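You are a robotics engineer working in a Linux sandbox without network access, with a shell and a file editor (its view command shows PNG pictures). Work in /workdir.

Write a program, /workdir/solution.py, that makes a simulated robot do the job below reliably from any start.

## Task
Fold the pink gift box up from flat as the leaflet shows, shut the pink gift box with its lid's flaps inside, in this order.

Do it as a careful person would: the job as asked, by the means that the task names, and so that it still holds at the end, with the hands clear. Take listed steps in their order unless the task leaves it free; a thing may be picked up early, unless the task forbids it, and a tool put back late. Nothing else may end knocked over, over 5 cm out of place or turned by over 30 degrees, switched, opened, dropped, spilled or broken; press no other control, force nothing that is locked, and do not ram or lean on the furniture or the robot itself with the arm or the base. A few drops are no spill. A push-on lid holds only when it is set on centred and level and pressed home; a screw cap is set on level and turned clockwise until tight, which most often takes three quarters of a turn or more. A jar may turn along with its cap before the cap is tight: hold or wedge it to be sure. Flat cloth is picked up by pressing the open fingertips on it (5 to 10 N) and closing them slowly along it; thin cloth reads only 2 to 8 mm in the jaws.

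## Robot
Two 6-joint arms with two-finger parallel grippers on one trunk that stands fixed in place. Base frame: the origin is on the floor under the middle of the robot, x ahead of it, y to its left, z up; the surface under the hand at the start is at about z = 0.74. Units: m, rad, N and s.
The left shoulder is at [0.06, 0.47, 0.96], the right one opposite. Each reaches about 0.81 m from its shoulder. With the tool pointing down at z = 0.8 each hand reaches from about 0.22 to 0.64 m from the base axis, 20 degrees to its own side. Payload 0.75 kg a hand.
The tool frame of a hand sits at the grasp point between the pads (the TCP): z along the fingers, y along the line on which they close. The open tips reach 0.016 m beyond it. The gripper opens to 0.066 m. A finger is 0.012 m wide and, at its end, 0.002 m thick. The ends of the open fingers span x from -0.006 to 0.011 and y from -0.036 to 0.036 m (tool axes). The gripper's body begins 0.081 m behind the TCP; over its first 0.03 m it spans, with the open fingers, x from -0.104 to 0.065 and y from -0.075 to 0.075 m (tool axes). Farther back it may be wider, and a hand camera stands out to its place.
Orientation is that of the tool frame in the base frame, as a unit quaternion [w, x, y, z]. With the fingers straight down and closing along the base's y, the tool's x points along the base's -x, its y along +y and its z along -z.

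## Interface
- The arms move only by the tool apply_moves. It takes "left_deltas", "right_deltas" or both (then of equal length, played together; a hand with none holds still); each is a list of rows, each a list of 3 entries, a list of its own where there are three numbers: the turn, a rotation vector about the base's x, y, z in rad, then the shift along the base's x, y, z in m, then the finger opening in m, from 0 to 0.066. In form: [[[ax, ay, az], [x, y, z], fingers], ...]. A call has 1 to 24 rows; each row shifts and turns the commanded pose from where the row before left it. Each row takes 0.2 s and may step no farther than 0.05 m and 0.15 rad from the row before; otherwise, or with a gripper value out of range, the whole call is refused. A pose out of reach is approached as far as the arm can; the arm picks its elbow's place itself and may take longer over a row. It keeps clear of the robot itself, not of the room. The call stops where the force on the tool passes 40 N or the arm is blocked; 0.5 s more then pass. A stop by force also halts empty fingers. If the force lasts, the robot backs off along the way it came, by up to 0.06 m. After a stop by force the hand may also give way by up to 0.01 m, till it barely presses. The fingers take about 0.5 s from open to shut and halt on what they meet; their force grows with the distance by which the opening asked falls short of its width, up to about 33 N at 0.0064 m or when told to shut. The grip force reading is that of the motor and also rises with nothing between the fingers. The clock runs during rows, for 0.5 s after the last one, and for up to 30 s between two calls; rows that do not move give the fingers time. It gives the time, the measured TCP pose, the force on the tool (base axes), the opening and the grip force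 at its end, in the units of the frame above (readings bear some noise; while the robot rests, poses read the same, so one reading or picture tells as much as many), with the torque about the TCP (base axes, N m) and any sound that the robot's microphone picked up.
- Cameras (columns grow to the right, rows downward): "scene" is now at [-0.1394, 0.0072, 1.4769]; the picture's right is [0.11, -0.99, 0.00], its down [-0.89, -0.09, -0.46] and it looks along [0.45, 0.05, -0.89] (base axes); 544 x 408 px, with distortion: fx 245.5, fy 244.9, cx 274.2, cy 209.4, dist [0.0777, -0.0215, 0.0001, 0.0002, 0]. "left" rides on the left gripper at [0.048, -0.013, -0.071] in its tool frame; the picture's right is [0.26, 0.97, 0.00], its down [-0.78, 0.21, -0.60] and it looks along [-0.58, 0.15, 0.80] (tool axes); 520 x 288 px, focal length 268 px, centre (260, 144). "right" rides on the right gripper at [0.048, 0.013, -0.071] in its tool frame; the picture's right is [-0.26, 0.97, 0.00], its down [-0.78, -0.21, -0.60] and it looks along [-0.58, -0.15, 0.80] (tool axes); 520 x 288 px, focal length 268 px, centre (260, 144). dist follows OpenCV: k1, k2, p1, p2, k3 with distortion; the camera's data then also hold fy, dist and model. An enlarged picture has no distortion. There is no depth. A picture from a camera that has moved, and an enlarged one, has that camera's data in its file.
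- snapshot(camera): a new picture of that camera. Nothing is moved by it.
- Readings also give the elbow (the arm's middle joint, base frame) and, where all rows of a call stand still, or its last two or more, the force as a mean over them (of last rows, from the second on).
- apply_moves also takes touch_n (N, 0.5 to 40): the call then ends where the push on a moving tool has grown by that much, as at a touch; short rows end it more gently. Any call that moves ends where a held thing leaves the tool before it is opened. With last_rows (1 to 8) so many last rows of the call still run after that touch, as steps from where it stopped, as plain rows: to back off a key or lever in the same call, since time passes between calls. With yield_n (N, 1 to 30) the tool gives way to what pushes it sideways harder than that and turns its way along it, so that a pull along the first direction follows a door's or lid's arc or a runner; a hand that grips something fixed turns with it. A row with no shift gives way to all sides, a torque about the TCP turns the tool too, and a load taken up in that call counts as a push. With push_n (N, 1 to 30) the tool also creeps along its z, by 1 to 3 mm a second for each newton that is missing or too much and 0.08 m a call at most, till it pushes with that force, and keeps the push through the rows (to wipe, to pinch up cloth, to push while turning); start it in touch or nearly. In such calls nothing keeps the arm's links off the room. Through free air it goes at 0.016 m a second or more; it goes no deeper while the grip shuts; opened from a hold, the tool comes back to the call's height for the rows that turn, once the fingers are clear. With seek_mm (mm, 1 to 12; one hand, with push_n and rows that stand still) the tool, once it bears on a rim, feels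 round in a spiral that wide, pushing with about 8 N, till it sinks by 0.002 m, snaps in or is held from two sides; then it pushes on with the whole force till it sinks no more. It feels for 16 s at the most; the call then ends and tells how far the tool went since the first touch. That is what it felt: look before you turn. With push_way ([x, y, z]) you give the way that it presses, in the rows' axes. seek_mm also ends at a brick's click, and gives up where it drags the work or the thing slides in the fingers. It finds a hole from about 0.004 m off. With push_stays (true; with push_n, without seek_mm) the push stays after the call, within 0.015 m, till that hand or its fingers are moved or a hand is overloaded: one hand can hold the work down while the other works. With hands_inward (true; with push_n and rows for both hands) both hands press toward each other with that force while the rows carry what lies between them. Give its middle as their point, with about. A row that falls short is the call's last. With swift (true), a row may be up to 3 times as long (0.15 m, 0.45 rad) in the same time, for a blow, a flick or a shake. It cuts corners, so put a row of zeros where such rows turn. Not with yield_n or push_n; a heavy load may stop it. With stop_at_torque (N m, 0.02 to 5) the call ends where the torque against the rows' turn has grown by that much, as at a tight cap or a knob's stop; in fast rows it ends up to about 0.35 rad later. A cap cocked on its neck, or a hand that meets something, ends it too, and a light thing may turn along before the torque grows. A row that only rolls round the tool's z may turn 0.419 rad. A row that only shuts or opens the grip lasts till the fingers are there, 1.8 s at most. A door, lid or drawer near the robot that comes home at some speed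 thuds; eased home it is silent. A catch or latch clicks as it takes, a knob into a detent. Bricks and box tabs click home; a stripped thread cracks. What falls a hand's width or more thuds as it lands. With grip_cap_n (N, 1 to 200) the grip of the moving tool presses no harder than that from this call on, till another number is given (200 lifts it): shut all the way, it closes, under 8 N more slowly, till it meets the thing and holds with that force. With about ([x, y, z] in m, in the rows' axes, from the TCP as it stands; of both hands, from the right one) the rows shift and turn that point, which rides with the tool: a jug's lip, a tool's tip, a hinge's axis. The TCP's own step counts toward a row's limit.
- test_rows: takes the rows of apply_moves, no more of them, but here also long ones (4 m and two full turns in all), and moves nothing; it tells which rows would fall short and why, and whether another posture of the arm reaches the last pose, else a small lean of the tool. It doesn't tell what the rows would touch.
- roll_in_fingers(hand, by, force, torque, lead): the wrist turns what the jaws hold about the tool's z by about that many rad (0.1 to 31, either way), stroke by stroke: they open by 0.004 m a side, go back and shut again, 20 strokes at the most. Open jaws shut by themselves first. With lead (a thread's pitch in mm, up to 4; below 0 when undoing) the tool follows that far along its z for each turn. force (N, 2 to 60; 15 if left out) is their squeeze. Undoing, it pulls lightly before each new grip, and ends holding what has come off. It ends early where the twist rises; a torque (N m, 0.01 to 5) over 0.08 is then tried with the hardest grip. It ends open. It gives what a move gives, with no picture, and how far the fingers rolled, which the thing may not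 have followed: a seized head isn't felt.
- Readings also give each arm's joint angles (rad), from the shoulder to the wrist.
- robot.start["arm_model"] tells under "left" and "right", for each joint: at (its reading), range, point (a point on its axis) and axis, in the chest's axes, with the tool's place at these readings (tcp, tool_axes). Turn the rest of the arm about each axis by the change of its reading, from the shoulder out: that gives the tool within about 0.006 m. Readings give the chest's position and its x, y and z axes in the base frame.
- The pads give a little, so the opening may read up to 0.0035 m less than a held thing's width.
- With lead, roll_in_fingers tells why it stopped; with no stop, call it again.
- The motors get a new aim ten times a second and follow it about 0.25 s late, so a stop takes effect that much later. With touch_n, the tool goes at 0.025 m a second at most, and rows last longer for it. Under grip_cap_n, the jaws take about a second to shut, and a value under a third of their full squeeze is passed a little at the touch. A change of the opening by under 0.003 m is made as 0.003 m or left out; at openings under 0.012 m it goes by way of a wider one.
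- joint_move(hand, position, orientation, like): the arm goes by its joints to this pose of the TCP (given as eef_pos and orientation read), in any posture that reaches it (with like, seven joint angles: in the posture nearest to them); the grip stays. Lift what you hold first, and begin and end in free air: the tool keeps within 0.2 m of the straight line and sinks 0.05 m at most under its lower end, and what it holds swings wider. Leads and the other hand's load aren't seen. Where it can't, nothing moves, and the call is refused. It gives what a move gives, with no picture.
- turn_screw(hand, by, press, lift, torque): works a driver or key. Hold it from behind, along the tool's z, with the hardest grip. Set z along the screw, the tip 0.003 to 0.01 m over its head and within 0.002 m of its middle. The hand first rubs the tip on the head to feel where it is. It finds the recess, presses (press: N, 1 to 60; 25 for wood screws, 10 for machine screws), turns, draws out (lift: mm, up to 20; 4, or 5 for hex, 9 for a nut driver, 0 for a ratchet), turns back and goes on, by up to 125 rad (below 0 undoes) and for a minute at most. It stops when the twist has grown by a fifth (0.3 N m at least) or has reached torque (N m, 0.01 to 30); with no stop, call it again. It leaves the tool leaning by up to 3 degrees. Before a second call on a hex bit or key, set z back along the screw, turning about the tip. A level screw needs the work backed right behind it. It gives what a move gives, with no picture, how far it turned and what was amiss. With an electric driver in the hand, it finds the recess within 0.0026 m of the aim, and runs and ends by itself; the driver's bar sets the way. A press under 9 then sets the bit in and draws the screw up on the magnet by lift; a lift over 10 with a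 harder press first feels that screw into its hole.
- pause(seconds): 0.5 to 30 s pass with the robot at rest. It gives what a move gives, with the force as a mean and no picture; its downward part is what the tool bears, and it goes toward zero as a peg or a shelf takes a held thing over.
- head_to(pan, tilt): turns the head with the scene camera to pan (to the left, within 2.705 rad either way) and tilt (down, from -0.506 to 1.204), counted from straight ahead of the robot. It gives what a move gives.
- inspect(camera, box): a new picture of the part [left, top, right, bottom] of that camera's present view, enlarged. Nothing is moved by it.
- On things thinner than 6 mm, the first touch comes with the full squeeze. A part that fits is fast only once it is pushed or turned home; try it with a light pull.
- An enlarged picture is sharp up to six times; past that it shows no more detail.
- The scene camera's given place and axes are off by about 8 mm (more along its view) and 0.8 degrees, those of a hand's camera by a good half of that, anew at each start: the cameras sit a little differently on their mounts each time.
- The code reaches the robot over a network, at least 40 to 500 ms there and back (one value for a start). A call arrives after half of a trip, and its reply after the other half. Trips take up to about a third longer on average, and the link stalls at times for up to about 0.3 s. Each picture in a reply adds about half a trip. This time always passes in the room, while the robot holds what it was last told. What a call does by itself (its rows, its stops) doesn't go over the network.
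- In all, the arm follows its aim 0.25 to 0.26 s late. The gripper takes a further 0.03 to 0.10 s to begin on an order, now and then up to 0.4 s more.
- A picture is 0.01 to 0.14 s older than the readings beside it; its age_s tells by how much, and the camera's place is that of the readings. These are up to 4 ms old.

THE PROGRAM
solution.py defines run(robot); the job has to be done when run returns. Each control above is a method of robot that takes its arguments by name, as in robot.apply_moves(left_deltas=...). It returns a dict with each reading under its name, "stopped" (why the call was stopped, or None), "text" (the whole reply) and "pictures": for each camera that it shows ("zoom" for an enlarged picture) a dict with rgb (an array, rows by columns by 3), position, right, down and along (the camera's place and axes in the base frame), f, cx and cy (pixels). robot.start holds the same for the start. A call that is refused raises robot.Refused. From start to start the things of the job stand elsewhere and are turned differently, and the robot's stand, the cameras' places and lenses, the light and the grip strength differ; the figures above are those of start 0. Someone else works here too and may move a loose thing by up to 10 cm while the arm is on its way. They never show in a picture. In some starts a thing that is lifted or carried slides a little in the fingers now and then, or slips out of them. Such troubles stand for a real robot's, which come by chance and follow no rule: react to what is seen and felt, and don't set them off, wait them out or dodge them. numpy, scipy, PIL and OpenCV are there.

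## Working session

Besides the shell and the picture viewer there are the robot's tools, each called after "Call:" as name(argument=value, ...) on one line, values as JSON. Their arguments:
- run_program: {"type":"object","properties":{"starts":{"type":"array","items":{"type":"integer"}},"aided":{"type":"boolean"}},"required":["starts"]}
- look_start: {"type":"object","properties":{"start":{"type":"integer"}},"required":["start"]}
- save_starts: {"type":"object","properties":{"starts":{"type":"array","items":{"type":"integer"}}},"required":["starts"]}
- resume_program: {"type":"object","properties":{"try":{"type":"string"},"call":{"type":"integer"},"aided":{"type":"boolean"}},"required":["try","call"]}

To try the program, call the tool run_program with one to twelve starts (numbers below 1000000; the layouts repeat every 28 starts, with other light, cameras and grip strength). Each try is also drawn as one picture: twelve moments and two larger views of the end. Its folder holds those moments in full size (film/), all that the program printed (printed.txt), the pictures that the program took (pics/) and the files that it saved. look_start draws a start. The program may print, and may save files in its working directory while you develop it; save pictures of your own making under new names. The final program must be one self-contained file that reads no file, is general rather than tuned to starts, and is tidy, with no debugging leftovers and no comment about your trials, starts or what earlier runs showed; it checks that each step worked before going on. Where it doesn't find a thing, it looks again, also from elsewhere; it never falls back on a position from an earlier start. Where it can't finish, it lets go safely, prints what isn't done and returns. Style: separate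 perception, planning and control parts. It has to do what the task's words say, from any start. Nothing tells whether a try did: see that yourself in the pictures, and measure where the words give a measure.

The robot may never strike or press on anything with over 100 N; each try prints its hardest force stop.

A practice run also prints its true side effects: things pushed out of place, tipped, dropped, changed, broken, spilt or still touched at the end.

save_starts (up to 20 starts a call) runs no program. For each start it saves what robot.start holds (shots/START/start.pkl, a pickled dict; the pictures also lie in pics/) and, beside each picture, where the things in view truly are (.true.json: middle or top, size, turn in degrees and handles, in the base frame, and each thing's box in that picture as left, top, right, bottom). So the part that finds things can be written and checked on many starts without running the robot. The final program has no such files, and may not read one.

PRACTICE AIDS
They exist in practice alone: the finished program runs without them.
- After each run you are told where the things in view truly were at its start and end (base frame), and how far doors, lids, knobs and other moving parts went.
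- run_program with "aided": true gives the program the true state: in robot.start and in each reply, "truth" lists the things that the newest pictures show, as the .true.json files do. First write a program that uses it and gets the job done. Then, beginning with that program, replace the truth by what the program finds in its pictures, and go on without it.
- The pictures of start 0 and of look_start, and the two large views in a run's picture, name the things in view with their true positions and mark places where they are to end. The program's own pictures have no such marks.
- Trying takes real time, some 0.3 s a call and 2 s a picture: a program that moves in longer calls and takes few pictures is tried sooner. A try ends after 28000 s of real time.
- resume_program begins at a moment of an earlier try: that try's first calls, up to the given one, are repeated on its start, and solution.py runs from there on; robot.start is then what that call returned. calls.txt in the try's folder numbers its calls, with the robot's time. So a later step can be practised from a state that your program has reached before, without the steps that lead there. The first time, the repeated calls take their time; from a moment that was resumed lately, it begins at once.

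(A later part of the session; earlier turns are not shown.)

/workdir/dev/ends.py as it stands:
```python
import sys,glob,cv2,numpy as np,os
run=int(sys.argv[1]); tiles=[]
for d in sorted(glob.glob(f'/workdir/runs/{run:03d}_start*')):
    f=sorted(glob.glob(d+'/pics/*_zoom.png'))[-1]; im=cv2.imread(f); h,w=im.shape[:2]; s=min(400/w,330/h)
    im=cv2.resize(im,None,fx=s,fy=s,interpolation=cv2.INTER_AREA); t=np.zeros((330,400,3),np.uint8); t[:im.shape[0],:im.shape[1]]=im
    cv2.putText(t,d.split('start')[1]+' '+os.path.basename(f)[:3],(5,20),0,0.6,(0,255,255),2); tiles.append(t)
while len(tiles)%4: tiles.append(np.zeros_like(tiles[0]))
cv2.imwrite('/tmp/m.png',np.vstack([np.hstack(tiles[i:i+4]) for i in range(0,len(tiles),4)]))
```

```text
truly, parts that move: pink gift box left front ear turns from 90 (shut) to 0 (open) degrees: -0 at the start, -0.2 to 154 on the way, 89.5 at the end; pink gift box inner wall turns from 90 (shut) to 0 (open) degrees: 0 at the start, 0 to 112.4 on the way, 85.6 at the end; pink gift box wall top turns from 90 (shut) to 0 (open) degrees: -0 at the start, -0.2 to 98 on the way, 93.4 at the end; pink gift box front wall turns from 90 (shut) to 0 (open) degrees: -0 at the start, -2.2 to 91.4 on the way, 89.3 at the end; pink gift box left lid wing turns from 90 (shut) to 0 (open) degrees: 0 at the start, -1.4 to 172 on the way, 101.7 at the end; pink gift box left side turns from 90 (shut) to 0 (open) degrees: 0 at the start, 0 to 133.9 on the way, 89.5 at the end; pink gift box left back ear turns from 90 (shut) to 0 (open) degrees: 0 at the start, 0 to 150.7 on the way, 89.3 at the end; pink gift box lid turns from 90 (shut) to 0 (open) degrees: 0 at the start, -1.6 to 93.9 on the way, 93.9 at the end
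While rolling the front wall in: a move was stopped in row 3 (left hand): the force on the tool passed its limit at 40 N.
Done: the box is folded up and its lid is shut.

start 127: the program ran to its end; ended at 1200 s after 631 calls; force stops 0; side effects: none; picture: runs/107_start127/film.png
truly, at the start (base frame, m): pink gift box middle [0.469, -0.045, 0.741], turned 12.0 degrees; pink gift box left front ear middle [0.379, -0.166, 0.741], turned to -0.0 degrees (shut 90.0, open 0.0); pink gift box left lid wing middle [0.329, 0.124, 0.741], turned to 0.0 degrees (shut 90.0, open 0.0); pink gift box left back ear middle [0.339, 0.028, 0.741], turned to 0.0 degrees (shut 90.0, open 0.0); pink gift box lid middle [0.43, 0.143, 0.741], turned to 0.0 degrees (shut 90.0, open 0.0); pink gift box inner wall middle [0.499, -0.189, 0.741], turned to 0.0 degrees (shut 90.0, open 0.0); pink gift box wall top middle [0.494, -0.165, 0.741], turned to 0.0 degrees (shut 90.0, open 0.0); pink gift box left side middle [0.358, -0.068, 0.741], turned to 0.0 degrees (shut 90.0, open 0.0); pink gift box front wall middle [0.489, -0.141, 0.741], turned to -0.0 degrees (shut 90.0, open 0.0); pink gift box lid flap middle [0.413, 0.229, 0.741], turned to 0.0 degrees (shut 90.0, open 0.0); pink gift box back wall middle [0.449, 0.051, 0.741], turned to -0.0 degrees (shut 90.0, open 0.0); pink gift box right lid wing middle [0.531, 0.166, 0.741], turned to 0.0 degrees (shut 90.0, open 0.0); pink gift box right front ear middle [0.6, -0.12, 0.741], turned to -0.0 degrees (shut 90.0, open 0.0); pink gift box right back ear middle [0.56, 0.074, 0.741], turned to 0.0 degrees (shut 90.0, open 0.0); pink gift box right side middle [0.58, -0.022, 0.741], turned to 0.0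 degrees (shut 90.0, open 0.0)
truly, at the end (base frame, m): pink gift box middle [0.417, -0.02, 0.741], turned -2.0 degrees; pink gift box wall top middle [0.414, -0.094, 0.784], turned to 91.9 degrees (shut 90.0, open 0.0); pink gift box front wall middle [0.414, -0.097, 0.763], turned to 89.3 degrees (shut 90.0, open 0.0); pink gift box inner wall middle [0.414, -0.09, 0.763], turned to 87.1 degrees (shut 90.0, open 0.0); pink gift box lid flap middle [0.414, -0.085, 0.764], turned to 85.5 degrees (shut 90.0, open 0.0); pink gift box left back ear middle [0.352, 0.056, 0.763], turned to 89.3 degrees (shut 90.0, open 0.0); pink gift box back wall middle [0.42, 0.058, 0.763], turned to 87.2 degrees (shut 90.0, open 0.0); pink gift box lid middle [0.417, -0.013, 0.783], turned to 94.0 degrees (shut 90.0, open 0.0); pink gift box left side middle [0.325, -0.016, 0.763], turned to 89.3 degrees (shut 90.0, open 0.0); pink gift box left lid wing middle [0.332, -0.012, 0.767], turned to 98.6 degrees (shut 90.0, open 0.0); pink gift box right lid wing middle [0.501, -0.019, 0.767], turned to 98.5 degrees (shut 90.0, open 0.0); pink gift box right side middle [0.508, -0.024, 0.763], turned to 89.3 degrees (shut 90.0, open 0.0); blue vent cap middle [0.495, 0.56, 0.748], turned -90.0 degrees; leaflet middle [0.74, 0.032, 0.873], turned -89.0 degrees; refill bottle middle [0.585, 0.56, 0.767], turned -90.0 degrees
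truly, parts that move: pink gift box left front ear turns from 90 (shut) to 0 (open) degrees: -0 at the start, -0.2 to 151.4 on the way, 89.5 at the end; pink gift box left lid wing turns from 90 (shut) to 0 (open) degrees: 0 at the start, -1.5 to 172 on the way, 98.6 at the end; pink gift box left back ear turns from 90 (shut) to 0 (open) degrees: 0 at the start, 0 to 153 on the way, 89.3 at the end; pink gift box lid turns from 90 (shut) to 0 (open) degrees: 0 at the start, -1.7 to 94 on the way, 94 at the end; pink gift box inner wall turns from 90 (shut) to 0 (open) degrees: 0 at the start, 0 to 111.5 on the way, 87.1 at the end; pink gift box wall top turns from 90 (shut) to 0 (open) degrees: 0 at the start, -0.2 to 98.1 on the way, 91.9 at the end; pink gift box left side turns from 90 (shut) to 0 (open) degrees: 0 at the start, 0 to 134 on the way, 89.3 at the end; pink gift box front wall turns from 90 (shut) to 0 (open) degrees: -0 at the start, -1.5 to 91.2 on the way, 89.3 at the end
While rolling the front wall in: the front wall does not close.
Done: the box is folded up and its lid is shut.

start 128: the program ran to its end; ended at 1132 s after 601 calls; force stops 0; side effects: none; picture: runs/107_start128/film.png
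truly, at the start (base frame, m): pink gift box middle [0.443, -0.013, 0.741], turned -8.0 degrees; pink gift box left front ear middle [0.318, -0.097, 0.741], turned to 0.0 degrees (shut 90.0, open 0.0); pink gift box inner wall middle [0.423, -0.159, 0.741], turned to -0.0 degrees (shut 90.0, open 0.0); pink gift box wall top middle [0.427, -0.135, 0.741], turned to -0.0 degrees (shut 90.0, open 0.0); pink gift box front wall middle [0.43, -0.11, 0.741], turned to -0.0 degrees (shut 90.0, open 0.0); pink gift box left side middle [0.331, 0.002, 0.741], turned to 0.0 degrees (shut 90.0, open 0.0); pink gift box left back ear middle [0.345, 0.099, 0.741], turned to 0.0 degrees (shut 90.0, open 0.0); pink gift box left lid wing middle [0.367, 0.193, 0.741], turned to 0.0 degrees (shut 90.0, open 0.0); pink gift box right front ear middle [0.542, -0.128, 0.741], turned to -0.0 degrees (shut 90.0, open 0.0); pink gift box back wall middle [0.457, 0.084, 0.741], turned to -0.0 degrees (shut 90.0, open 0.0); pink gift box lid middle [0.469, 0.176, 0.741], turned to 0.0 degrees (shut 90.0, open 0.0); pink gift box right side middle [0.555, -0.028, 0.741], turned to 0.0 degrees (shut 90.0, open 0.0); pink gift box lid flap middle [0.481, 0.264, 0.741], turned to 0.0 degrees (shut 90.0, open 0.0); pink gift box right back ear middle [0.568, 0.068, 0.741], turned to 0.0 degrees (shut 90.0, open 0.0); pink gift box right lid wing middle [0.572, 0.165, 0.741], turned to 0.0 degrees (shut 90.0, open 0.0); leaflet middle [0.732, -0.028, 0.873], turned -92.0 degrees
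truly, at the end (base frame, m): pink gift box middle [0.414, -0.026, 0.741], turned -1.0 degrees; pink gift box wall top middle [0.413, -0.099, 0.784], turned to 93.1 degrees (shut 90.0, open 0.0); pink gift box front wall middle [0.413, -0.103, 0.763], turned to 89.3 degrees (shut 90.0, open 0.0); pink gift box inner wall middle [0.413, -0.096, 0.763], turned to 85.9 degrees (shut 90.0, open 0.0); pink gift box lid flap middle [0.413, -0.091, 0.764], turned to 85.3 degrees (shut 90.0, open 0.0); pink gift box back wall middle [0.415, 0.052, 0.763], turned to 87.2 degrees (shut 90.0, open 0.0); pink gift box left back ear middle [0.348, 0.049, 0.763], turned to 89.3 degrees (shut 90.0, open 0.0); pink gift box lid middle [0.414, -0.019, 0.783], turned to 94.2 degrees (shut 90.0, open 0.0); pink gift box left side middle [0.322, -0.024, 0.763], turned to 89.5 degrees (shut 90.0, open 0.0); pink gift box left lid wing middle [0.33, -0.02, 0.766], turned to 98.3 degrees (shut 90.0, open 0.0); pink gift box right lid wing middle [0.499, -0.023, 0.766], turned to 98.7 degrees (shut 90.0, open 0.0); pink gift box right side middle [0.506, -0.027, 0.763], turned to 89.5 degrees (shut 90.0, open 0.0); blue vent cap middle [0.495, 0.56, 0.748], turned -90.0 degrees; leaflet middle [0.732, -0.028, 0.873], turned -92.0 degrees; refill bottle middle [0.585, 0.56, 0.767], turned -90.0 degrees
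truly, parts that move: pink gift box left front ear turns from 90 (shut) to 0 (open) degrees: 0 at the start, -0.3 to 150.8 on the way, 89.5 at the end; pink gift box inner wall turns from 90 (shut) to 0 (open) degrees: -0 at the start, -0 to 111.1 on the way, 85.9 at the end; pink gift box wall top turns from 90 (shut) to 0 (open) degrees: -0 at the start, -0.2 to 98.1 on the way, 93.1 at the end; pink gift box front wall turns from 90 (shut) to 0 (open) degrees: -0 at the start, -1.9 to 91.4 on the way, 89.3 at the end; pink gift box left side turns from 90 (shut) to 0 (open) degrees: 0 at the start, 0 to 133.3 on the way, 89.5 at the end; pink gift box left back ear turns from 90 (shut) to 0 (open) degrees: 0 at the start, 0 to 152.1 on the way, 89.3 at the end; pink gift box left lid wing turns from 90 (shut) to 0 (open) degrees: 0 at the start, -1.4 to 172 on the way, 98.3 at the end; pink gift box right front ear turns from 90 (shut) to 0 (open) degrees: -0 at the start, -1.3 to 147.6 on the way, 89.5 at the end
Done: the box is folded up and its lid is shut.

start 129: the program ran to its end; ended at 1049 s after 558 calls; force stops 0; side effects: none; picture: runs/107_start129/film.png
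truly, at the start (base frame, m): pink gift box middle [0.453, 0.046, 0.741], turned -170.0 degrees; pink gift box inner wall middle [0.427, 0.192, 0.741], turned to -0.0 degrees (shut 90.0, open 0.0); pink gift box wall top middle [0.431, 0.168, 0.741], turned to -0.0 degrees (shut 90.0, open 0.0); pink gift box front wall middle [0.436, 0.143, 0.741], turned to -0.0 degrees (shut 90.0, open 0.0); pink gift box right front ear middle [0.324, 0.125, 0.741], turned to 0.0 degrees (shut 90.0, open 0.0); pink gift box right back ear middle [0.359, -0.07, 0.741], turned to 0.0 degrees (shut 90.0, open 0.0); pink gift box right lid wing middle [0.386, -0.163, 0.741], turned to 0.0 degrees (shut 90.0, open 0.0); pink gift box right side middle [0.342, 0.026, 0.741], turned to 0.0 degrees (shut 90.0, open 0.0); pink gift box left front ear middle [0.546, 0.165, 0.741], turned to -0.0 degrees (shut 90.0, open 0.0); pink gift box lid middle [0.487, -0.142, 0.741], turned to 0.0 degrees (shut 90.0, open 0.0); pink gift box back wall middle [0.471, -0.05, 0.741], turned to -0.0 degrees (shut 90.0, open 0.0); pink gift box left side middle [0.564, 0.066, 0.741], turned to 0.0 degrees (shut 90.0, open 0.0); pink gift box lid flap middle [0.503, -0.229, 0.741], turned to 0.0 degrees (shut 90.0, open 0.0); leaflet middle [0.712, 0.114, 0.873], turned -93.0 degrees; pink gift box left lid wing middle [0.589, -0.126, 0.741], turned to 0.0 degrees (shut 90.0, open 0.0); pink gift box left back ear middle [0.581, -0.03, 0.741], turned to 0.0 degrees (shut 90.0, open 0.0)
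truly, at the end (base frame, m): pink gift box middle [0.419, 0.019, 0.741], turned -179.0 degrees; pink gift box wall top middle [0.418, 0.093, 0.784], turned to 91.6 degrees (shut 90.0, open 0.0); pink gift box front wall middle [0.418, 0.096, 0.763], turned to 89.3 degrees (shut 90.0, open 0.0); pink gift box right front ear middle [0.354, 0.092, 0.763], turned to 89.5 degrees (shut 90.0, open 0.0); pink gift box inner wall middle [0.418, 0.089, 0.763], turned to 87.5 degrees (shut 90.0, open 0.0); pink gift box lid flap middle [0.419, 0.085, 0.765], turned to 85.8 degrees (shut 90.0, open 0.0); pink gift box back wall middle [0.42, -0.058, 0.763], turned to 87.2 degrees (shut 90.0, open 0.0); pink gift box right back ear middle [0.352, -0.055, 0.763], turned to 89.3 degrees (shut 90.0, open 0.0); pink gift box lid middle [0.419, 0.012, 0.783], turned to 93.8 degrees (shut 90.0, open 0.0); pink gift box right lid wing middle [0.335, 0.014, 0.767], turned to 98.4 degrees (shut 90.0, open 0.0); pink gift box right side middle [0.327, 0.018, 0.763], turned to 89.3 degrees (shut 90.0, open 0.0); pink gift box left lid wing middle [0.504, 0.016, 0.767], turned to 99.2 degrees (shut 90.0, open 0.0); pink gift box left side middle [0.511, 0.02, 0.763], turned to 89.3 degrees (shut 90.0, open 0.0); leaflet middle [0.712, 0.114, 0.873], turned -93.0 degrees; blue vent cap middle [0.495, 0.56, 0.748], turned -90.0 degrees; refill bottle middle [0.585, 0.56, 0.767], turned -90.0 degrees
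truly, parts that move: pink gift box inner wall turns from 90 (shut) to 0 (open) degrees: -0 at the start, -0 to 110.3 on the way, 87.5 at the end; pink gift box wall top turns from 90 (shut) to 0 (open) degrees: -0 at the start, -0.2 to 98.7 on the way, 91.6 at the end; pink gift box front wall turns from 90 (shut) to 0 (open) degrees: -0 at the start, -1.3 to 91.5 on the way, 89.3 at the end; pink gift box right front ear turns from 90 (shut) to 0 (open) degrees: 0 at the start, -0.2 to 153 on the way, 89.5 at the end; pink gift box right back ear turns from 90 (shut) to 0 (open) degrees: 0 at the start, 0 to 152.2 on the way, 89.3 at the end; pink gift box right lid wing turns from 90 (shut) to 0 (open) degrees: 0 at the start, -1.5 to 172 on the way, 98.4 at the end; pink gift box right side turns from 90 (shut) to 0 (open) degrees: 0 at the start, 0 to 133.9 on the way, 89.3 at the end; pink gift box left front ear turns from 90 (shut) to 0 (open) degrees: -0 at the start, -0.8 to 148.8 on the way, 89.5 at the end
Done: the box is folded up and its lid is shut.

start 130: the program ran to its end; ended at 1011 s after 560 calls; force stops 0; side effects: none; picture: runs/107_start130/film.png
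truly, at the start (base frame, m): pink gift box middle [0.462, -0.069, 0.741], turned 1.0 degrees; pink gift box left lid wing middle [0.357, 0.124, 0.741], turned to 0.0 degrees (shut 90.0, open 0.0); pink gift box left back ear middle [0.348, 0.027, 0.741], turned to 0.0 degrees (shut 90.0, open 0.0); pink gift box lid middle [0.46, 0.122, 0.741], turned to 0.0 degrees (shut 90.0, open 0.0); pink gift box back wall middle [0.461, 0.029, 0.741], turned to -0.0 degrees (shut 90.0, open 0.0); pink gift box lid flap middle [0.459, 0.21, 0.741], turned to 0.0 degrees (shut 90.0, open 0.0); pink gift box left side middle [0.348, -0.071, 0.741], turned to 0.0 degrees (shut 90.0, open 0.0); pink gift box right lid wing middle [0.563, 0.126, 0.741], turned to 0.0 degrees (shut 90.0, open 0.0); pink gift box inner wall middle [0.463, -0.217, 0.741], turned to 0.0 degrees (shut 90.0, open 0.0); pink gift box right back ear middle [0.574, 0.029, 0.741], turned to 0.0 degrees (shut 90.0, open 0.0); pink gift box wall top middle [0.463, -0.193, 0.741], turned to -0.0 degrees (shut 90.0, open 0.0); pink gift box left front ear middle [0.35, -0.171, 0.741], turned to -0.0 degrees (shut 90.0, open 0.0); pink gift box front wall middle [0.463, -0.168, 0.741], turned to -0.0 degrees (shut 90.0, open 0.0); pink gift box right side middle [0.575, -0.068, 0.741], turned to 0.0 degrees (shut 90.0, open 0.0); pink gift box right front ear middle [0.576, -0.169, 0.741], turned to -0.0 degrees (shut 90.0, open 0.0); leaflet middle [0.741, 0.02, 0.873], turned -90.0 degrees
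truly, at the end (base frame, m): pink gift box middle [0.416, -0.033, 0.741], turned 0.0 degrees; pink gift box wall top middle [0.416, -0.106, 0.784], turned to 90.9 degrees (shut 90.0, open 0.0); pink gift box front wall middle [0.416, -0.109, 0.763], turned to 89.3 degrees (shut 90.0, open 0.0); pink gift box inner wall middle [0.416, -0.102, 0.763], turned to 88.2 degrees (shut 90.0, open 0.0); pink gift box lid flap middle [0.416, -0.098, 0.764], turned to 85.5 degrees (shut 90.0, open 0.0); pink gift box back wall middle [0.416, 0.045, 0.763], turned to 87.3 degrees (shut 90.0, open 0.0); pink gift box left back ear middle [0.349, 0.041, 0.763], turned to 89.5 degrees (shut 90.0, open 0.0); pink gift box lid middle [0.416, -0.026, 0.783], turned to 94.1 degrees (shut 90.0, open 0.0); pink gift box left side middle [0.325, -0.032, 0.763], turned to 89.3 degrees (shut 90.0, open 0.0); pink gift box left lid wing middle [0.332, -0.028, 0.766], turned to 98.2 degrees (shut 90.0, open 0.0); pink gift box right lid wing middle [0.501, -0.028, 0.766], turned to 98.3 degrees (shut 90.0, open 0.0); pink gift box right side middle [0.508, -0.033, 0.763], turned to 89.3 degrees (shut 90.0, open 0.0); blue vent cap middle [0.495, 0.56, 0.748], turned -90.0 degrees; leaflet middle [0.741, 0.02, 0.873], turned -90.0 degrees; refill bottle middle [0.585, 0.56, 0.767], turned -90.0 degrees
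truly, parts that move: pink gift box left lid wing turns from 90 (shut) to 0 (open) degrees: 0 at the start, -1.5 to 172 on the way, 98.2 at the end; pink gift box left back ear turns from 90 (shut) to 0 (open) degrees: 0 at the start, 0 to 152.2 on the way, 89.5 at the end; pink gift box lid turns from 90 (shut) to 0 (open) degrees: 0 at the start, -1.6 to 94.1 on the way, 94.1 at the end; pink gift box back wall turns from 90 (shut) to 0 (open) degrees: -0 at the start, -2.7 to 90.6 on the way, 87.3 at the end; pink gift box lid flap turns from 90 (shut) to 0 (open) degrees: 0 at the start, 0 to 118.1 on the way, 85.5 at the end; pink gift box left side turns from 90 (shut) to 0 (open) degrees: 0 at the start, 0 to 133.6 on the way, 89.3 at the end; pink gift box right lid wing turns from 90 (shut) to 0 (open) degrees: 0 at the start, -0.1 to 172 on the way, 98.3 at the end; pink gift box inner wall turns from 90 (shut) to 0 (open) degrees: 0 at the start, 0 to 110.5 on the way, 88.2 at the end
Done: the box is folded up and its lid is shut.

start 131: the program ran to its end; ended at 1096 s after 590 calls; force stops 1, the hardest at 40 N; side effects: none; picture: runs/107_start131/film.png
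truly, at the start (base frame, m): pink gift box middle [0.454, -0.096, 0.741], turned -11.0 degrees; pink gift box inner wall middle [0.426, -0.241, 0.741], turned to -0.0 degrees (shut 90.0, open 0.0); pink gift box wall top middle [0.43, -0.217, 0.741], turned to -0.0 degrees (shut 90.0, open 0.0); pink gift box front wall middle [0.435, -0.192, 0.741], turned to -0.0 degrees (shut 90.0, open 0.0); pink gift box left front ear middle [0.324, -0.172, 0.741], turned to 0.0 degrees (shut 90.0, open 0.0); pink gift box left back ear middle [0.363, 0.022, 0.741], turned to 0.0 degrees (shut 90.0, open 0.0); pink gift box left lid wing middle [0.391, 0.114, 0.741], turned to 0.0 degrees (shut 90.0, open 0.0); pink gift box left side middle [0.343, -0.074, 0.741], turned to 0.0 degrees (shut 90.0, open 0.0); pink gift box right front ear middle [0.546, -0.216, 0.741], turned to -0.0 degrees (shut 90.0, open 0.0); pink gift box back wall middle [0.474, 0.0, 0.741], turned to -0.0 degrees (shut 90.0, open 0.0); pink gift box lid middle [0.492, 0.092, 0.741], turned to 0.0 degrees (shut 90.0, open 0.0); pink gift box right side middle [0.565, -0.118, 0.741], turned to 0.0 degrees (shut 90.0, open 0.0); pink gift box lid flap middle [0.509, 0.178, 0.741], turned to 0.0 degrees (shut 90.0, open 0.0); pink gift box right lid wing middle [0.594, 0.074, 0.741], turned to 0.0 degrees (shut 90.0, open 0.0); pink gift box right back ear middle [0.584, -0.022, 0.741], turned to 0.0 degrees (shut 90.0, open 0.0); leaflet middle [0.736, 0.019, 0.873], turned -94.0 degrees
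truly, at the end (base frame, m): pink gift box middle [0.415, -0.018, 0.741], turned 2.0 degrees; pink gift box wall top middle [0.417, -0.091, 0.784], turned to 92.0 degrees (shut 90.0, open 0.0); pink gift box front wall middle [0.417, -0.095, 0.763], turned to 89.3 degrees (shut 90.0, open 0.0); pink gift box inner wall middle [0.417, -0.087, 0.763], turned to 87.1 degrees (shut 90.0, open 0.0); pink gift box lid flap middle [0.417, -0.083, 0.765], turned to 85.7 degrees (shut 90.0, open 0.0); pink gift box back wall middle [0.413, 0.06, 0.763], turned to 87.2 degrees (shut 90.0, open 0.0); pink gift box left back ear middle [0.346, 0.054, 0.763], turned to 89.3 degrees (shut 90.0, open 0.0); pink gift box lid middle [0.415, -0.011, 0.783], turned to 93.9 degrees (shut 90.0, open 0.0); pink gift box left side middle [0.323, -0.02, 0.763], turned to 89.3 degrees (shut 90.0, open 0.0); pink gift box left lid wing middle [0.33, -0.015, 0.767], turned to 97.2 degrees (shut 90.0, open 0.0); pink gift box right lid wing middle [0.499, -0.011, 0.767], turned to 98.1 degrees (shut 90.0, open 0.0); pink gift box right side middle [0.507, -0.015, 0.763], turned to 89.3 degrees (shut 90.0, open 0.0); blue vent cap middle [0.495, 0.51, 0.748], turned -90.0 degrees; refill bottle middle [0.585, 0.51, 0.767], turned -90.0 degrees; leaflet middle [0.736, 0.019, 0.873], turned -94.0 degrees; parts block middle [0.53, 0.61, 0.763], turned -90.0 degrees
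truly, parts that move: pink gift box inner wall turns from 90 (shut) to 0 (open) degrees: -0 at the start, -0 to 111.1 on the way, 87.1 at the end; pink gift box wall top turns from 90 (shut) to 0 (open) degrees: -0 at the start, -0.2 to 98.3 on the way, 92 at the end; pink gift box front wall turns from 90 (shut) to 0 (open) degrees: -0 at the start, -2.1 to 91.5 on the way, 89.3 at the end; pink gift box left front ear turns from 90 (shut) to 0 (open) degrees: 0 at the start, -0.1 to 151.5 on the way, 89.5 at the end; pink gift box left back ear turns from 90 (shut) to 0 (open) degrees: 0 at the start, 0 to 152.6 on the way, 89.3 at the end; pink gift box left lid wing turns from 90 (shut) to 0 (open) degrees: 0 at the start, -1.4 to 172 on the way, 97.2 at the end; pink gift box left side turns from 90 (shut) to 0 (open) degrees: 0 at the start, 0 to 133.9 on the way, 89.3 at the end; pink gift box right front ear turns from 90 (shut) to 0 (open) degrees: -0 at the start, -1.4 to 147.9 on the way, 89.5 at the end
While rolling the front wall in: a move was stopped in row 3 (left hand): the force on the tool passed its limit at 40 N.
Done: the box is folded up and its lid is shut.

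start 132: the program ran to its end; ended at 1151 s after 561 calls; force stops 0; side effects: none; picture: runs/107_start132/film.png
truly, at the start (base frame, m): pink gift box middle [0.446, -0.005, 0.741], turned 179.0 degrees; pink gift box inner wall middle [0.447, 0.143, 0.741], turned to 0.0 degrees (shut 90.0, open 0.0); pink gift box wall top middle [0.447, 0.118, 0.741], turned to -0.0 degrees (shut 90.0, open 0.0); pink gift box right lid wing middle [0.341, -0.198, 0.741], turned to 0.0 degrees (shut 90.0, open 0.0); pink gift box front wall middle [0.447, 0.094, 0.741], turned to -0.0 degrees (shut 90.0, open 0.0); pink gift box right front ear middle [0.334, 0.097, 0.741], turned to 0.0 degrees (shut 90.0, open 0.0); pink gift box lid middle [0.444, -0.196, 0.741], turned to -0.0 degrees (shut 90.0, open 0.0); pink gift box right back ear middle [0.332, -0.101, 0.741], turned to 0.0 degrees (shut 90.0, open 0.0); pink gift box lid flap middle [0.443, -0.285, 0.741], turned to 0.0 degrees (shut 90.0, open 0.0); pink gift box back wall middle [0.445, -0.103, 0.741], turned to -0.0 degrees (shut 90.0, open 0.0); pink gift box right side middle [0.333, -0.004, 0.741], turned to 0.0 degrees (shut 90.0, open 0.0); pink gift box left front ear middle [0.56, 0.094, 0.741], turned to -0.0 degrees (shut 90.0, open 0.0); pink gift box left lid wing middle [0.547, -0.2, 0.741], turned to 0.0 degrees (shut 90.0, open 0.0); pink gift box left side middle [0.559, -0.006, 0.741], turned to 0.0 degrees (shut 90.0, open 0.0); pink gift box left back ear middle [0.558, -0.103, 0.741], turned to 0.0 degrees (shut 90.0, open 0.0); leaflet middle [0.727, 0.05, 0.873], turned -87.0 degrees
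truly, at the end (base frame, m): pink gift box middle [0.417, 0.019, 0.741], turned 180.0 degrees; pink gift box wall top middle [0.417, 0.092, 0.784], turned to 92.1 degrees (shut 90.0, open 0.0); pink gift box front wall middle [0.417, 0.096, 0.763], turned to 89.3 degrees (shut 90.0, open 0.0); pink gift box right front ear middle [0.352, 0.093, 0.763], turned to 89.5 degrees (shut 90.0, open 0.0); pink gift box inner wall middle [0.417, 0.089, 0.763], turned to 86.9 degrees (shut 90.0, open 0.0); pink gift box lid flap middle [0.417, 0.084, 0.764], turned to 85.5 degrees (shut 90.0, open 0.0); pink gift box back wall middle [0.416, -0.059, 0.763], turned to 87.2 degrees (shut 90.0, open 0.0); pink gift box right back ear middle [0.349, -0.054, 0.763], turned to 89.3 degrees (shut 90.0, open 0.0); pink gift box lid middle [0.416, 0.012, 0.783], turned to 94.0 degrees (shut 90.0, open 0.0); pink gift box right lid wing middle [0.332, 0.015, 0.767], turned to 98.8 degrees (shut 90.0, open 0.0); pink gift box right side middle [0.325, 0.02, 0.763], turned to 89.3 degrees (shut 90.0, open 0.0); pink gift box left lid wing middle [0.501, 0.014, 0.767], turned to 98.6 degrees (shut 90.0, open 0.0); pink gift box left side middle [0.508, 0.018, 0.763], turned to 89.3 degrees (shut 90.0, open 0.0); leaflet middle [0.727, 0.05, 0.873], turned -87.0 degrees; blue vent cap middle [0.495, 0.56, 0.748], turned -90.0 degrees; refill bottle middle [0.585, 0.56, 0.767], turned -90.0 degrees
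truly, parts that move: pink gift box inner wall turns from 90 (shut) to 0 (open) degrees: 0 at the start, 0 to 110.3 on the way, 86.9 at the end; pink gift box wall top turns from 90 (shut) to 0 (open) degrees: -0 at the start, -0.2 to 98.4 on the way, 92.1 at the end; pink gift box right lid wing turns from 90 (shut) to 0 (open) degrees: 0 at the start, -1.5 to 172 on the way, 98.8 at the end; pink gift box front wall turns from 90 (shut) to 0 (open) degrees: -0 at the start, -1.3 to 91.4 on the way, 89.3 at the end; pink gift box right front ear turns from 90 (shut) to 0 (open) degrees: 0 at the start, -0.1 to 153.3 on the way, 89.5 at the end; pink gift box lid turns from 90 (shut) to 0 (open) degrees: -0 at the start, -1.6 to 94 on the way, 94 at the end; pink gift box right back ear turns from 90 (shut) to 0 (open) degrees: 0 at the start, -0.1 to 151.6 on the way, 89.3 at the end; pink gift box lid flap turns from 90 (shut) to 0 (open) degrees: 0 at the start, 0 to 118.3 on the way, 85.5 at the end
Done: the box is folded up and its lid is shut.

start 133: the program ran to its end; ended at 1200 s after 621 calls; force stops 1, the hardest at 40 N; side effects: none; picture: runs/107_start133/film.png
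truly, at the start (base frame, m): pink gift box middle [0.459, -0.029, 0.741], turned 25.0 degrees; pink gift box left front ear middle [0.399, -0.168, 0.741], turned to -0.0 degrees (shut 90.0, open 0.0); pink gift box left side middle [0.357, -0.077, 0.741], turned to 0.0 degrees (shut 90.0, open 0.0); pink gift box front wall middle [0.501, -0.118, 0.741], turned to -0.0 degrees (shut 90.0, open 0.0); pink gift box wall top middle [0.511, -0.141, 0.741], turned to 0.0 degrees (shut 90.0, open 0.0); pink gift box inner wall middle [0.522, -0.163, 0.741], turned to 0.0 degrees (shut 90.0, open 0.0); pink gift box left lid wing middle [0.284, 0.103, 0.741], turned to 0.0 degrees (shut 90.0, open 0.0); pink gift box left back ear middle [0.316, 0.012, 0.741], turned to 0.0 degrees (shut 90.0, open 0.0); pink gift box lid middle [0.379, 0.144, 0.741], turned to 0.0 degrees (shut 90.0, open 0.0); pink gift box lid flap middle [0.341, 0.224, 0.741], turned to 0.0 degrees (shut 90.0, open 0.0); pink gift box back wall middle [0.418, 0.06, 0.741], turned to -0.0 degrees (shut 90.0, open 0.0); pink gift box right front ear middle [0.604, -0.072, 0.741], turned to -0.0 degrees (shut 90.0, open 0.0); pink gift box right side middle [0.562, 0.019, 0.741], turned to 0.0 degrees (shut 90.0, open 0.0); pink gift box right lid wing middle [0.471, 0.19, 0.741], turned to 0.0 degrees (shut 90.0, open 0.0); pink gift box right back ear middle [0.52, 0.107, 0.741], turned to 0.0 degrees (shut 90.0, open 0.0); leaflet middle [0.74, -0.006, 0.873], turned -88.0 degrees
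truly, at the end (base frame, m): pink gift box middle [0.417, -0.026, 0.741], turned -2.0 degrees; pink gift box wall top middle [0.414, -0.1, 0.784], turned to 93.2 degrees (shut 90.0, open 0.0); pink gift box front wall middle [0.414, -0.103, 0.763], turned to 89.3 degrees (shut 90.0, open 0.0); pink gift box inner wall middle [0.414, -0.096, 0.763], turned to 85.8 degrees (shut 90.0, open 0.0); pink gift box lid flap middle [0.414, -0.092, 0.765], turned to 85.6 degrees (shut 90.0, open 0.0); pink gift box left back ear middle [0.352, 0.049, 0.763], turned to 89.3 degrees (shut 90.0, open 0.0); pink gift box back wall middle [0.419, 0.051, 0.763], turned to 87.2 degrees (shut 90.0, open 0.0); pink gift box lid middle [0.417, -0.019, 0.783], turned to 93.9 degrees (shut 90.0, open 0.0); pink gift box left side middle [0.325, -0.023, 0.763], turned to 89.5 degrees (shut 90.0, open 0.0); pink gift box left lid wing middle [0.332, -0.019, 0.767], turned to 98.5 degrees (shut 90.0, open 0.0); pink gift box right lid wing middle [0.501, -0.025, 0.767], turned to 99.4 degrees (shut 90.0, open 0.0); pink gift box right side middle [0.508, -0.03, 0.763], turned to 89.5 degrees (shut 90.0, open 0.0); blue vent cap middle [0.495, 0.56, 0.748], turned -90.0 degrees; leaflet middle [0.74, -0.006, 0.873], turned -88.0 degrees; refill bottle middle [0.585, 0.56, 0.767], turned -90.0 degrees
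truly, parts that move: pink gift box left front ear turns from 90 (shut) to 0 (open) degrees: -0 at the start, -0.2 to 152.5 on the way, 89.5 at the end; pink gift box left side turns from 90 (shut) to 0 (open) degrees: 0 at the start, 0 to 133.8 on the way, 89.5 at the end; pink gift box front wall turns from 90 (shut) to 0 (open) degrees: -0 at the start, -1.7 to 91 on the way, 89.3 at the end; pink gift box wall top turns from 90 (shut) to 0 (open) degrees: 0 at the start, -0.2 to 98 on the way, 93.2 at the end; pink gift box inner wall turns from 90 (shut) to 0 (open) degrees: 0 at the start, 0 to 110.7 on the way, 85.8 at the end; pink gift box left lid wing turns from 90 (shut) to 0 (open) degrees: 0 at the start, -1.4 to 172 on the way, 98.5 at the end; pink gift box left back ear turns from 90 (shut) to 0 (open) degrees: 0 at the start, 0 to 152.5 on the way, 89.3 at the end; pink gift box lid turns from 90 (shut) to 0 (open) degrees: 0 at the start, -2 to 93.9 on the way, 93.9 at the end
While raising the sides: a move was stopped in row 10 (left hand): the force on the tool passed its limit at 40 N.
Done: the box is folded up and its lid is shut.

start 134: the program ran to its end; ended at 1105 s after 576 calls; force stops 0; side effects: none; picture: runs/107_start134/film.png
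truly, at the start (base frame, m): pink gift box middle [0.464, -0.035, 0.741], turned 25.0 degrees; pink gift box left lid wing middle [0.288, 0.097, 0.741], turned to 0.0 degrees (shut 90.0, open 0.0); pink gift box lid middle [0.382, 0.138, 0.741], turned to 0.0 degrees (shut 90.0, open 0.0); pink gift box left back ear middle [0.32, 0.006, 0.741], turned to 0.0 degrees (shut 90.0, open 0.0); pink gift box left side middle [0.361, -0.083, 0.741], turned to 0.0 degrees (shut 90.0, open 0.0); pink gift box back wall middle [0.422, 0.054, 0.741], turned to -0.0 degrees (shut 90.0, open 0.0); pink gift box left front ear middle [0.404, -0.174, 0.741], turned to -0.0 degrees (shut 90.0, open 0.0); pink gift box lid flap middle [0.345, 0.219, 0.741], turned to 0.0 degrees (shut 90.0, open 0.0); pink gift box right lid wing middle [0.475, 0.185, 0.741], turned to 0.0 degrees (shut 90.0, open 0.0); pink gift box right back ear middle [0.524, 0.101, 0.741], turned to 0.0 degrees (shut 90.0, open 0.0); pink gift box front wall middle [0.505, -0.124, 0.741], turned to -0.0 degrees (shut 90.0, open 0.0); pink gift box wall top middle [0.516, -0.146, 0.741], turned to 0.0 degrees (shut 90.0, open 0.0); pink gift box inner wall middle [0.526, -0.168, 0.741], turned to 0.0 degrees (shut 90.0, open 0.0); pink gift box right side middle [0.566, 0.013, 0.741], turned to 0.0 degrees (shut 90.0, open 0.0); pink gift box right front ear middle [0.609, -0.078, 0.741], turned to -0.0 degrees (shut 90.0, open 0.0); leaflet middle [0.745, 0.03, 0.873], turned -91.0 degrees
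truly, at the end (base frame, m): pink gift box middle [0.415, -0.023, 0.741], turned 0.0 degrees; pink gift box wall top middle [0.416, -0.096, 0.784], turned to 92.8 degrees (shut 90.0, open 0.0); pink gift box front wall middle [0.416, -0.1, 0.763], turned to 89.3 degrees (shut 90.0, open 0.0); pink gift box inner wall middle [0.416, -0.092, 0.763], turned to 86.3 degrees (shut 90.0, open 0.0); pink gift box lid flap middle [0.416, -0.088, 0.763], turned to 85.0 degrees (shut 90.0, open 0.0); pink gift box back wall middle [0.415, 0.055, 0.763], turned to 87.2 degrees (shut 90.0, open 0.0); pink gift box left back ear middle [0.348, 0.051, 0.763], turned to 89.3 degrees (shut 90.0, open 0.0); pink gift box lid middle [0.415, -0.016, 0.782], turned to 94.5 degrees (shut 90.0, open 0.0); pink gift box left side middle [0.324, -0.023, 0.763], turned to 89.4 degrees (shut 90.0, open 0.0); pink gift box left lid wing middle [0.331, -0.018, 0.766], turned to 98.5 degrees (shut 90.0, open 0.0); pink gift box right lid wing middle [0.5, -0.018, 0.766], turned to 99.0 degrees (shut 90.0, open 0.0); pink gift box right side middle [0.507, -0.022, 0.763], turned to 89.4 degrees (shut 90.0, open 0.0); blue vent cap middle [0.495, 0.56, 0.748], turned -90.0 degrees; leaflet middle [0.745, 0.03, 0.873], turned -91.0 degrees; refill bottle middle [0.585, 0.56, 0.767], turned -90.0 degrees
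truly, parts that move: pink gift box left lid wing turns from 90 (shut) to 0 (open) degrees: 0 at the start, -1.5 to 172 on the way, 98.5 at the end; pink gift box lid turns from 90 (shut) to 0 (open) degrees: 0 at the start, -1.7 to 94.5 on the way, 94.5 at the end; pink gift box left back ear turns from 90 (shut) to 0 (open) degrees: 0 at the start, 0 to 153.2 on the way, 89.3 at the end; pink gift box left side turns from 90 (shut) to 0 (open) degrees: 0 at the start, 0 to 133.6 on the way, 89.4 at the end; pink gift box back wall turns from 90 (shut) to 0 (open) degrees: -0 at the start, -1.2 to 90.6 on the way, 87.2 at the end; pink gift box left front ear turns from 90 (shut) to 0 (open) degrees: -0 at the start, -0.1 to 150.7 on the way, 89.5 at the end; pink gift box lid flap turns from 90 (shut) to 0 (open) degrees: 0 at the start, 0 to 118.4 on the way, 85 at the end; pink gift box right lid wing turns from 90 (shut) to 0 (open) degrees: 0 at the start, 0 to 172 on the way, 99 at the end
Done: the box is folded up and its lid is shut.

start 135: the program ran to its end; ended at 1015 s after 575 calls; force stops 0; side effects: none; picture: runs/107_start135/film.png
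truly, at the start (base frame, m): pink gift box middle [0.461, -0.057, 0.741], turned 25.0 degrees; pink gift box lid middle [0.382, 0.117, 0.741], turned to 0.0 degrees (shut 90.0, open 0.0); pink gift box left lid wing middle [0.287, 0.076, 0.741], turned to 0.0 degrees (shut 90.0, open 0.0); pink gift box lid flap middle [0.345, 0.197, 0.741], turned to 0.0 degrees (shut 90.0, open 0.0); pink gift box back wall middle [0.42, 0.032, 0.741], turned to -0.0 degrees (shut 90.0, open 0.0); pink gift box left back ear middle [0.318, -0.015, 0.741], turned to 0.0 degrees (shut 90.0, open 0.0); pink gift box right lid wing middle [0.474, 0.162, 0.741], turned to 0.0 degrees (shut 90.0, open 0.0); pink gift box left front ear middle [0.4, -0.195, 0.741], turned to -0.0 degrees (shut 90.0, open 0.0); pink gift box right back ear middle [0.523, 0.078, 0.741], turned to 0.0 degrees (shut 90.0, open 0.0); pink gift box inner wall middle [0.523, -0.192, 0.741], turned to 0.0 degrees (shut 90.0, open 0.0); pink gift box wall top middle [0.512, -0.169, 0.741], turned to 0.0 degrees (shut 90.0, open 0.0); pink gift box front wall middle [0.502, -0.147, 0.741], turned to -0.0 degrees (shut 90.0, open 0.0); pink gift box left side middle [0.358, -0.104, 0.741], turned to 0.0 degrees (shut 90.0, open 0.0); pink gift box right side middle [0.564, -0.01, 0.741], turned to 0.0 degrees (shut 90.0, open 0.0); pink gift box right front ear middle [0.606, -0.102, 0.741], turned to -0.0 degrees (shut 90.0, open 0.0)
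truly, at the end (base frame, m): pink gift box middle [0.406, -0.02, 0.741], turned -2.0 degrees; pink gift box wall top middle [0.404, -0.093, 0.785], turned to 89.3 degrees (shut 90.0, open 0.0); pink gift box front wall middle [0.404, -0.097, 0.763], turned to 89.3 degrees (shut 90.0, open 0.0); pink gift box inner wall middle [0.404, -0.089, 0.763], turned to 89.8 degrees (shut 90.0, open 0.0); pink gift box lid flap middle [0.404, -0.085, 0.765], turned to 85.8 degrees (shut 90.0, open 0.0); pink gift box back wall middle [0.408, 0.058, 0.763], turned to 87.2 degrees (shut 90.0, open 0.0); pink gift box left back ear middle [0.341, 0.056, 0.763], turned to 89.3 degrees (shut 90.0, open 0.0); pink gift box lid middle [0.406, -0.013, 0.783], turned to 93.7 degrees (shut 90.0, open 0.0); pink gift box left lid wing middle [0.322, -0.013, 0.767], turned to 98.5 degrees (shut 90.0, open 0.0); pink gift box left side middle [0.314, -0.017, 0.763], turned to 89.2 degrees (shut 90.0, open 0.0); pink gift box right lid wing middle [0.491, -0.018, 0.767], turned to 98.5 degrees (shut 90.0, open 0.0); pink gift box right side middle [0.498, -0.022, 0.763], turned to 89.5 degrees (shut 90.0, open 0.0); blue vent cap middle [0.495, 0.56, 0.748], turned -90.0 degrees; leaflet middle [0.741, 0.02, 0.873], turned -90.0 degrees; refill bottle middle [0.585, 0.56, 0.767], turned -90.0 degrees
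truly, parts that move: pink gift box lid turns from 90 (shut) to 0 (open) degrees: 0 at the start, -1.7 to 93.7 on the way, 93.7 at the end; pink gift box left lid wing turns from 90 (shut) to 0 (open) degrees: 0 at the start, -1.5 to 172 on the way, 98.5 at the end; pink gift box lid flap turns from 90 (shut) to 0 (open) degrees: 0 at the start, 0 to 118.6 on the way, 85.8 at the end; pink gift box back wall turns from 90 (shut) to 0 (open) degrees: -0 at the start, -1.8 to 90.6 on the way, 87.2 at the end; pink gift box left back ear turns from 90 (shut) to 0 (open) degrees: 0 at the start, 0 to 152.5 on the way, 89.3 at the end; pink gift box right lid wing turns from 90 (shut) to 0 (open) degrees: 0 at the start, -0.1 to 172 on the way, 98.5 at the end; pink gift box left front ear turns from 90 (shut) to 0 (open) degrees: -0 at the start, -0.1 to 152.1 on the way, 89.5 at the end; pink gift box right back ear turns from 90 (shut) to 0 (open) degrees: 0 at the start, -0.6 to 151.2 on the way, 89.3 at the end
Done: the box is folded up and its lid is shut.
```

```bash
cd /workdir && python3 dev/ends.py 107 && cmp solution.py dev/final_candidate3.py && echo same
```

```text
same
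```

View /tmp/m.png

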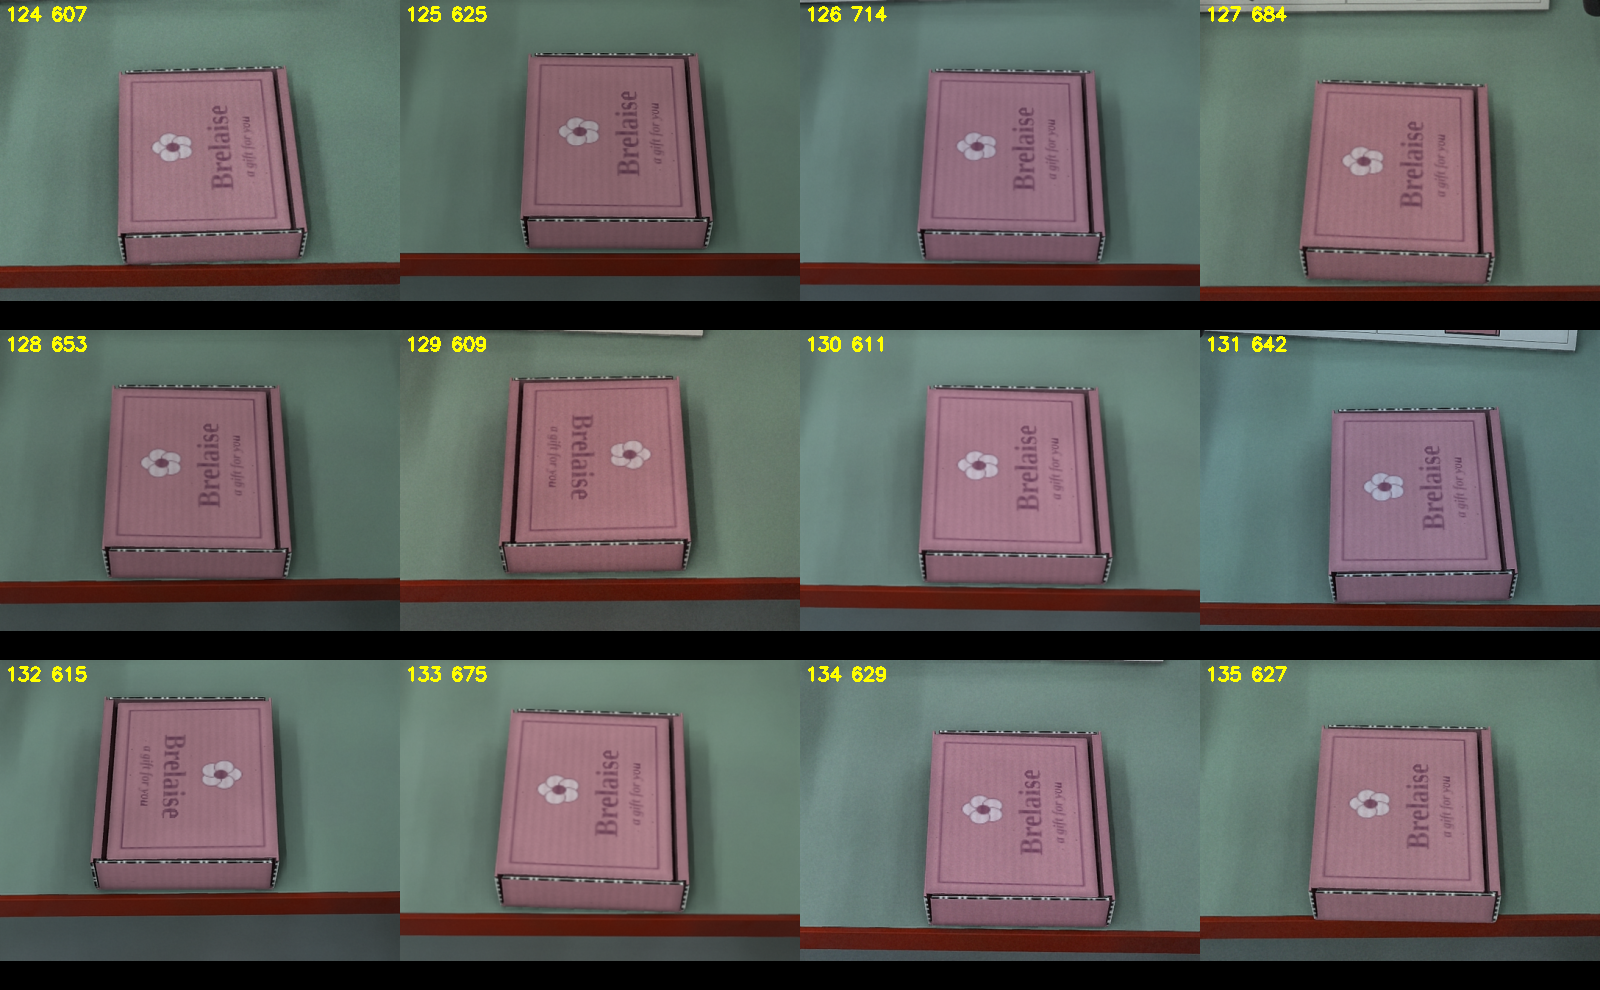

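```bash
cd /workdir && for s in 126 131 133; do echo == $s; ls runs/107_start$s | head; grep -n -i "stop\|limit" runs/107_start$s/calls.txt | head; done; sed -n 1,3p runs/107_start126/calls.txt; cat dev/sheet2.py
```

```text
== 126
calls.txt
film
film.png
pics
printed.txt
solution.py
== 131
calls.txt
film
film.png
pics
printed.txt
solution.py
== 133
calls.txt
film
film.png
pics
printed.txt
solution.py
1 0.8 s joint_move
2 1.7 s joint_move
3 4.0 s apply_moves
import sys,glob,cv2,numpy as np,os
run,start,a,b=map(int,sys.argv[1:5]); kind=sys.argv[5] if len(sys.argv)>5 else 'zoom'; tiles=[]
for f in sorted(glob.glob(f'/workdir/runs/{run:03d}_start{start}/pics/*_{kind}.png')):
    n=int(os.path.basename(f)[:3])
    if not a<=n<=b: continue
    im=cv2.imread(f); h,w=im.shape[:2]; s=min(320/w,242/h)
    im=cv2.resize(im,None,fx=s,fy=s,interpolation=cv2.INTER_AREA); t=np.zeros((243,321,3),np.uint8); t[:im.shape[0],:im.shape[1]]=im
    cv2.putText(t,str(n),(5,20),0,0.6,(0,255,255),2); tiles.append(t)
while len(tiles)%5: tiles.append(np.zeros_like(tiles[0]))
cv2.imwrite('/tmp/m.png',np.vstack([np.hstack(tiles[i:i+5]) for i in range(0,len(tiles),5)]))
```

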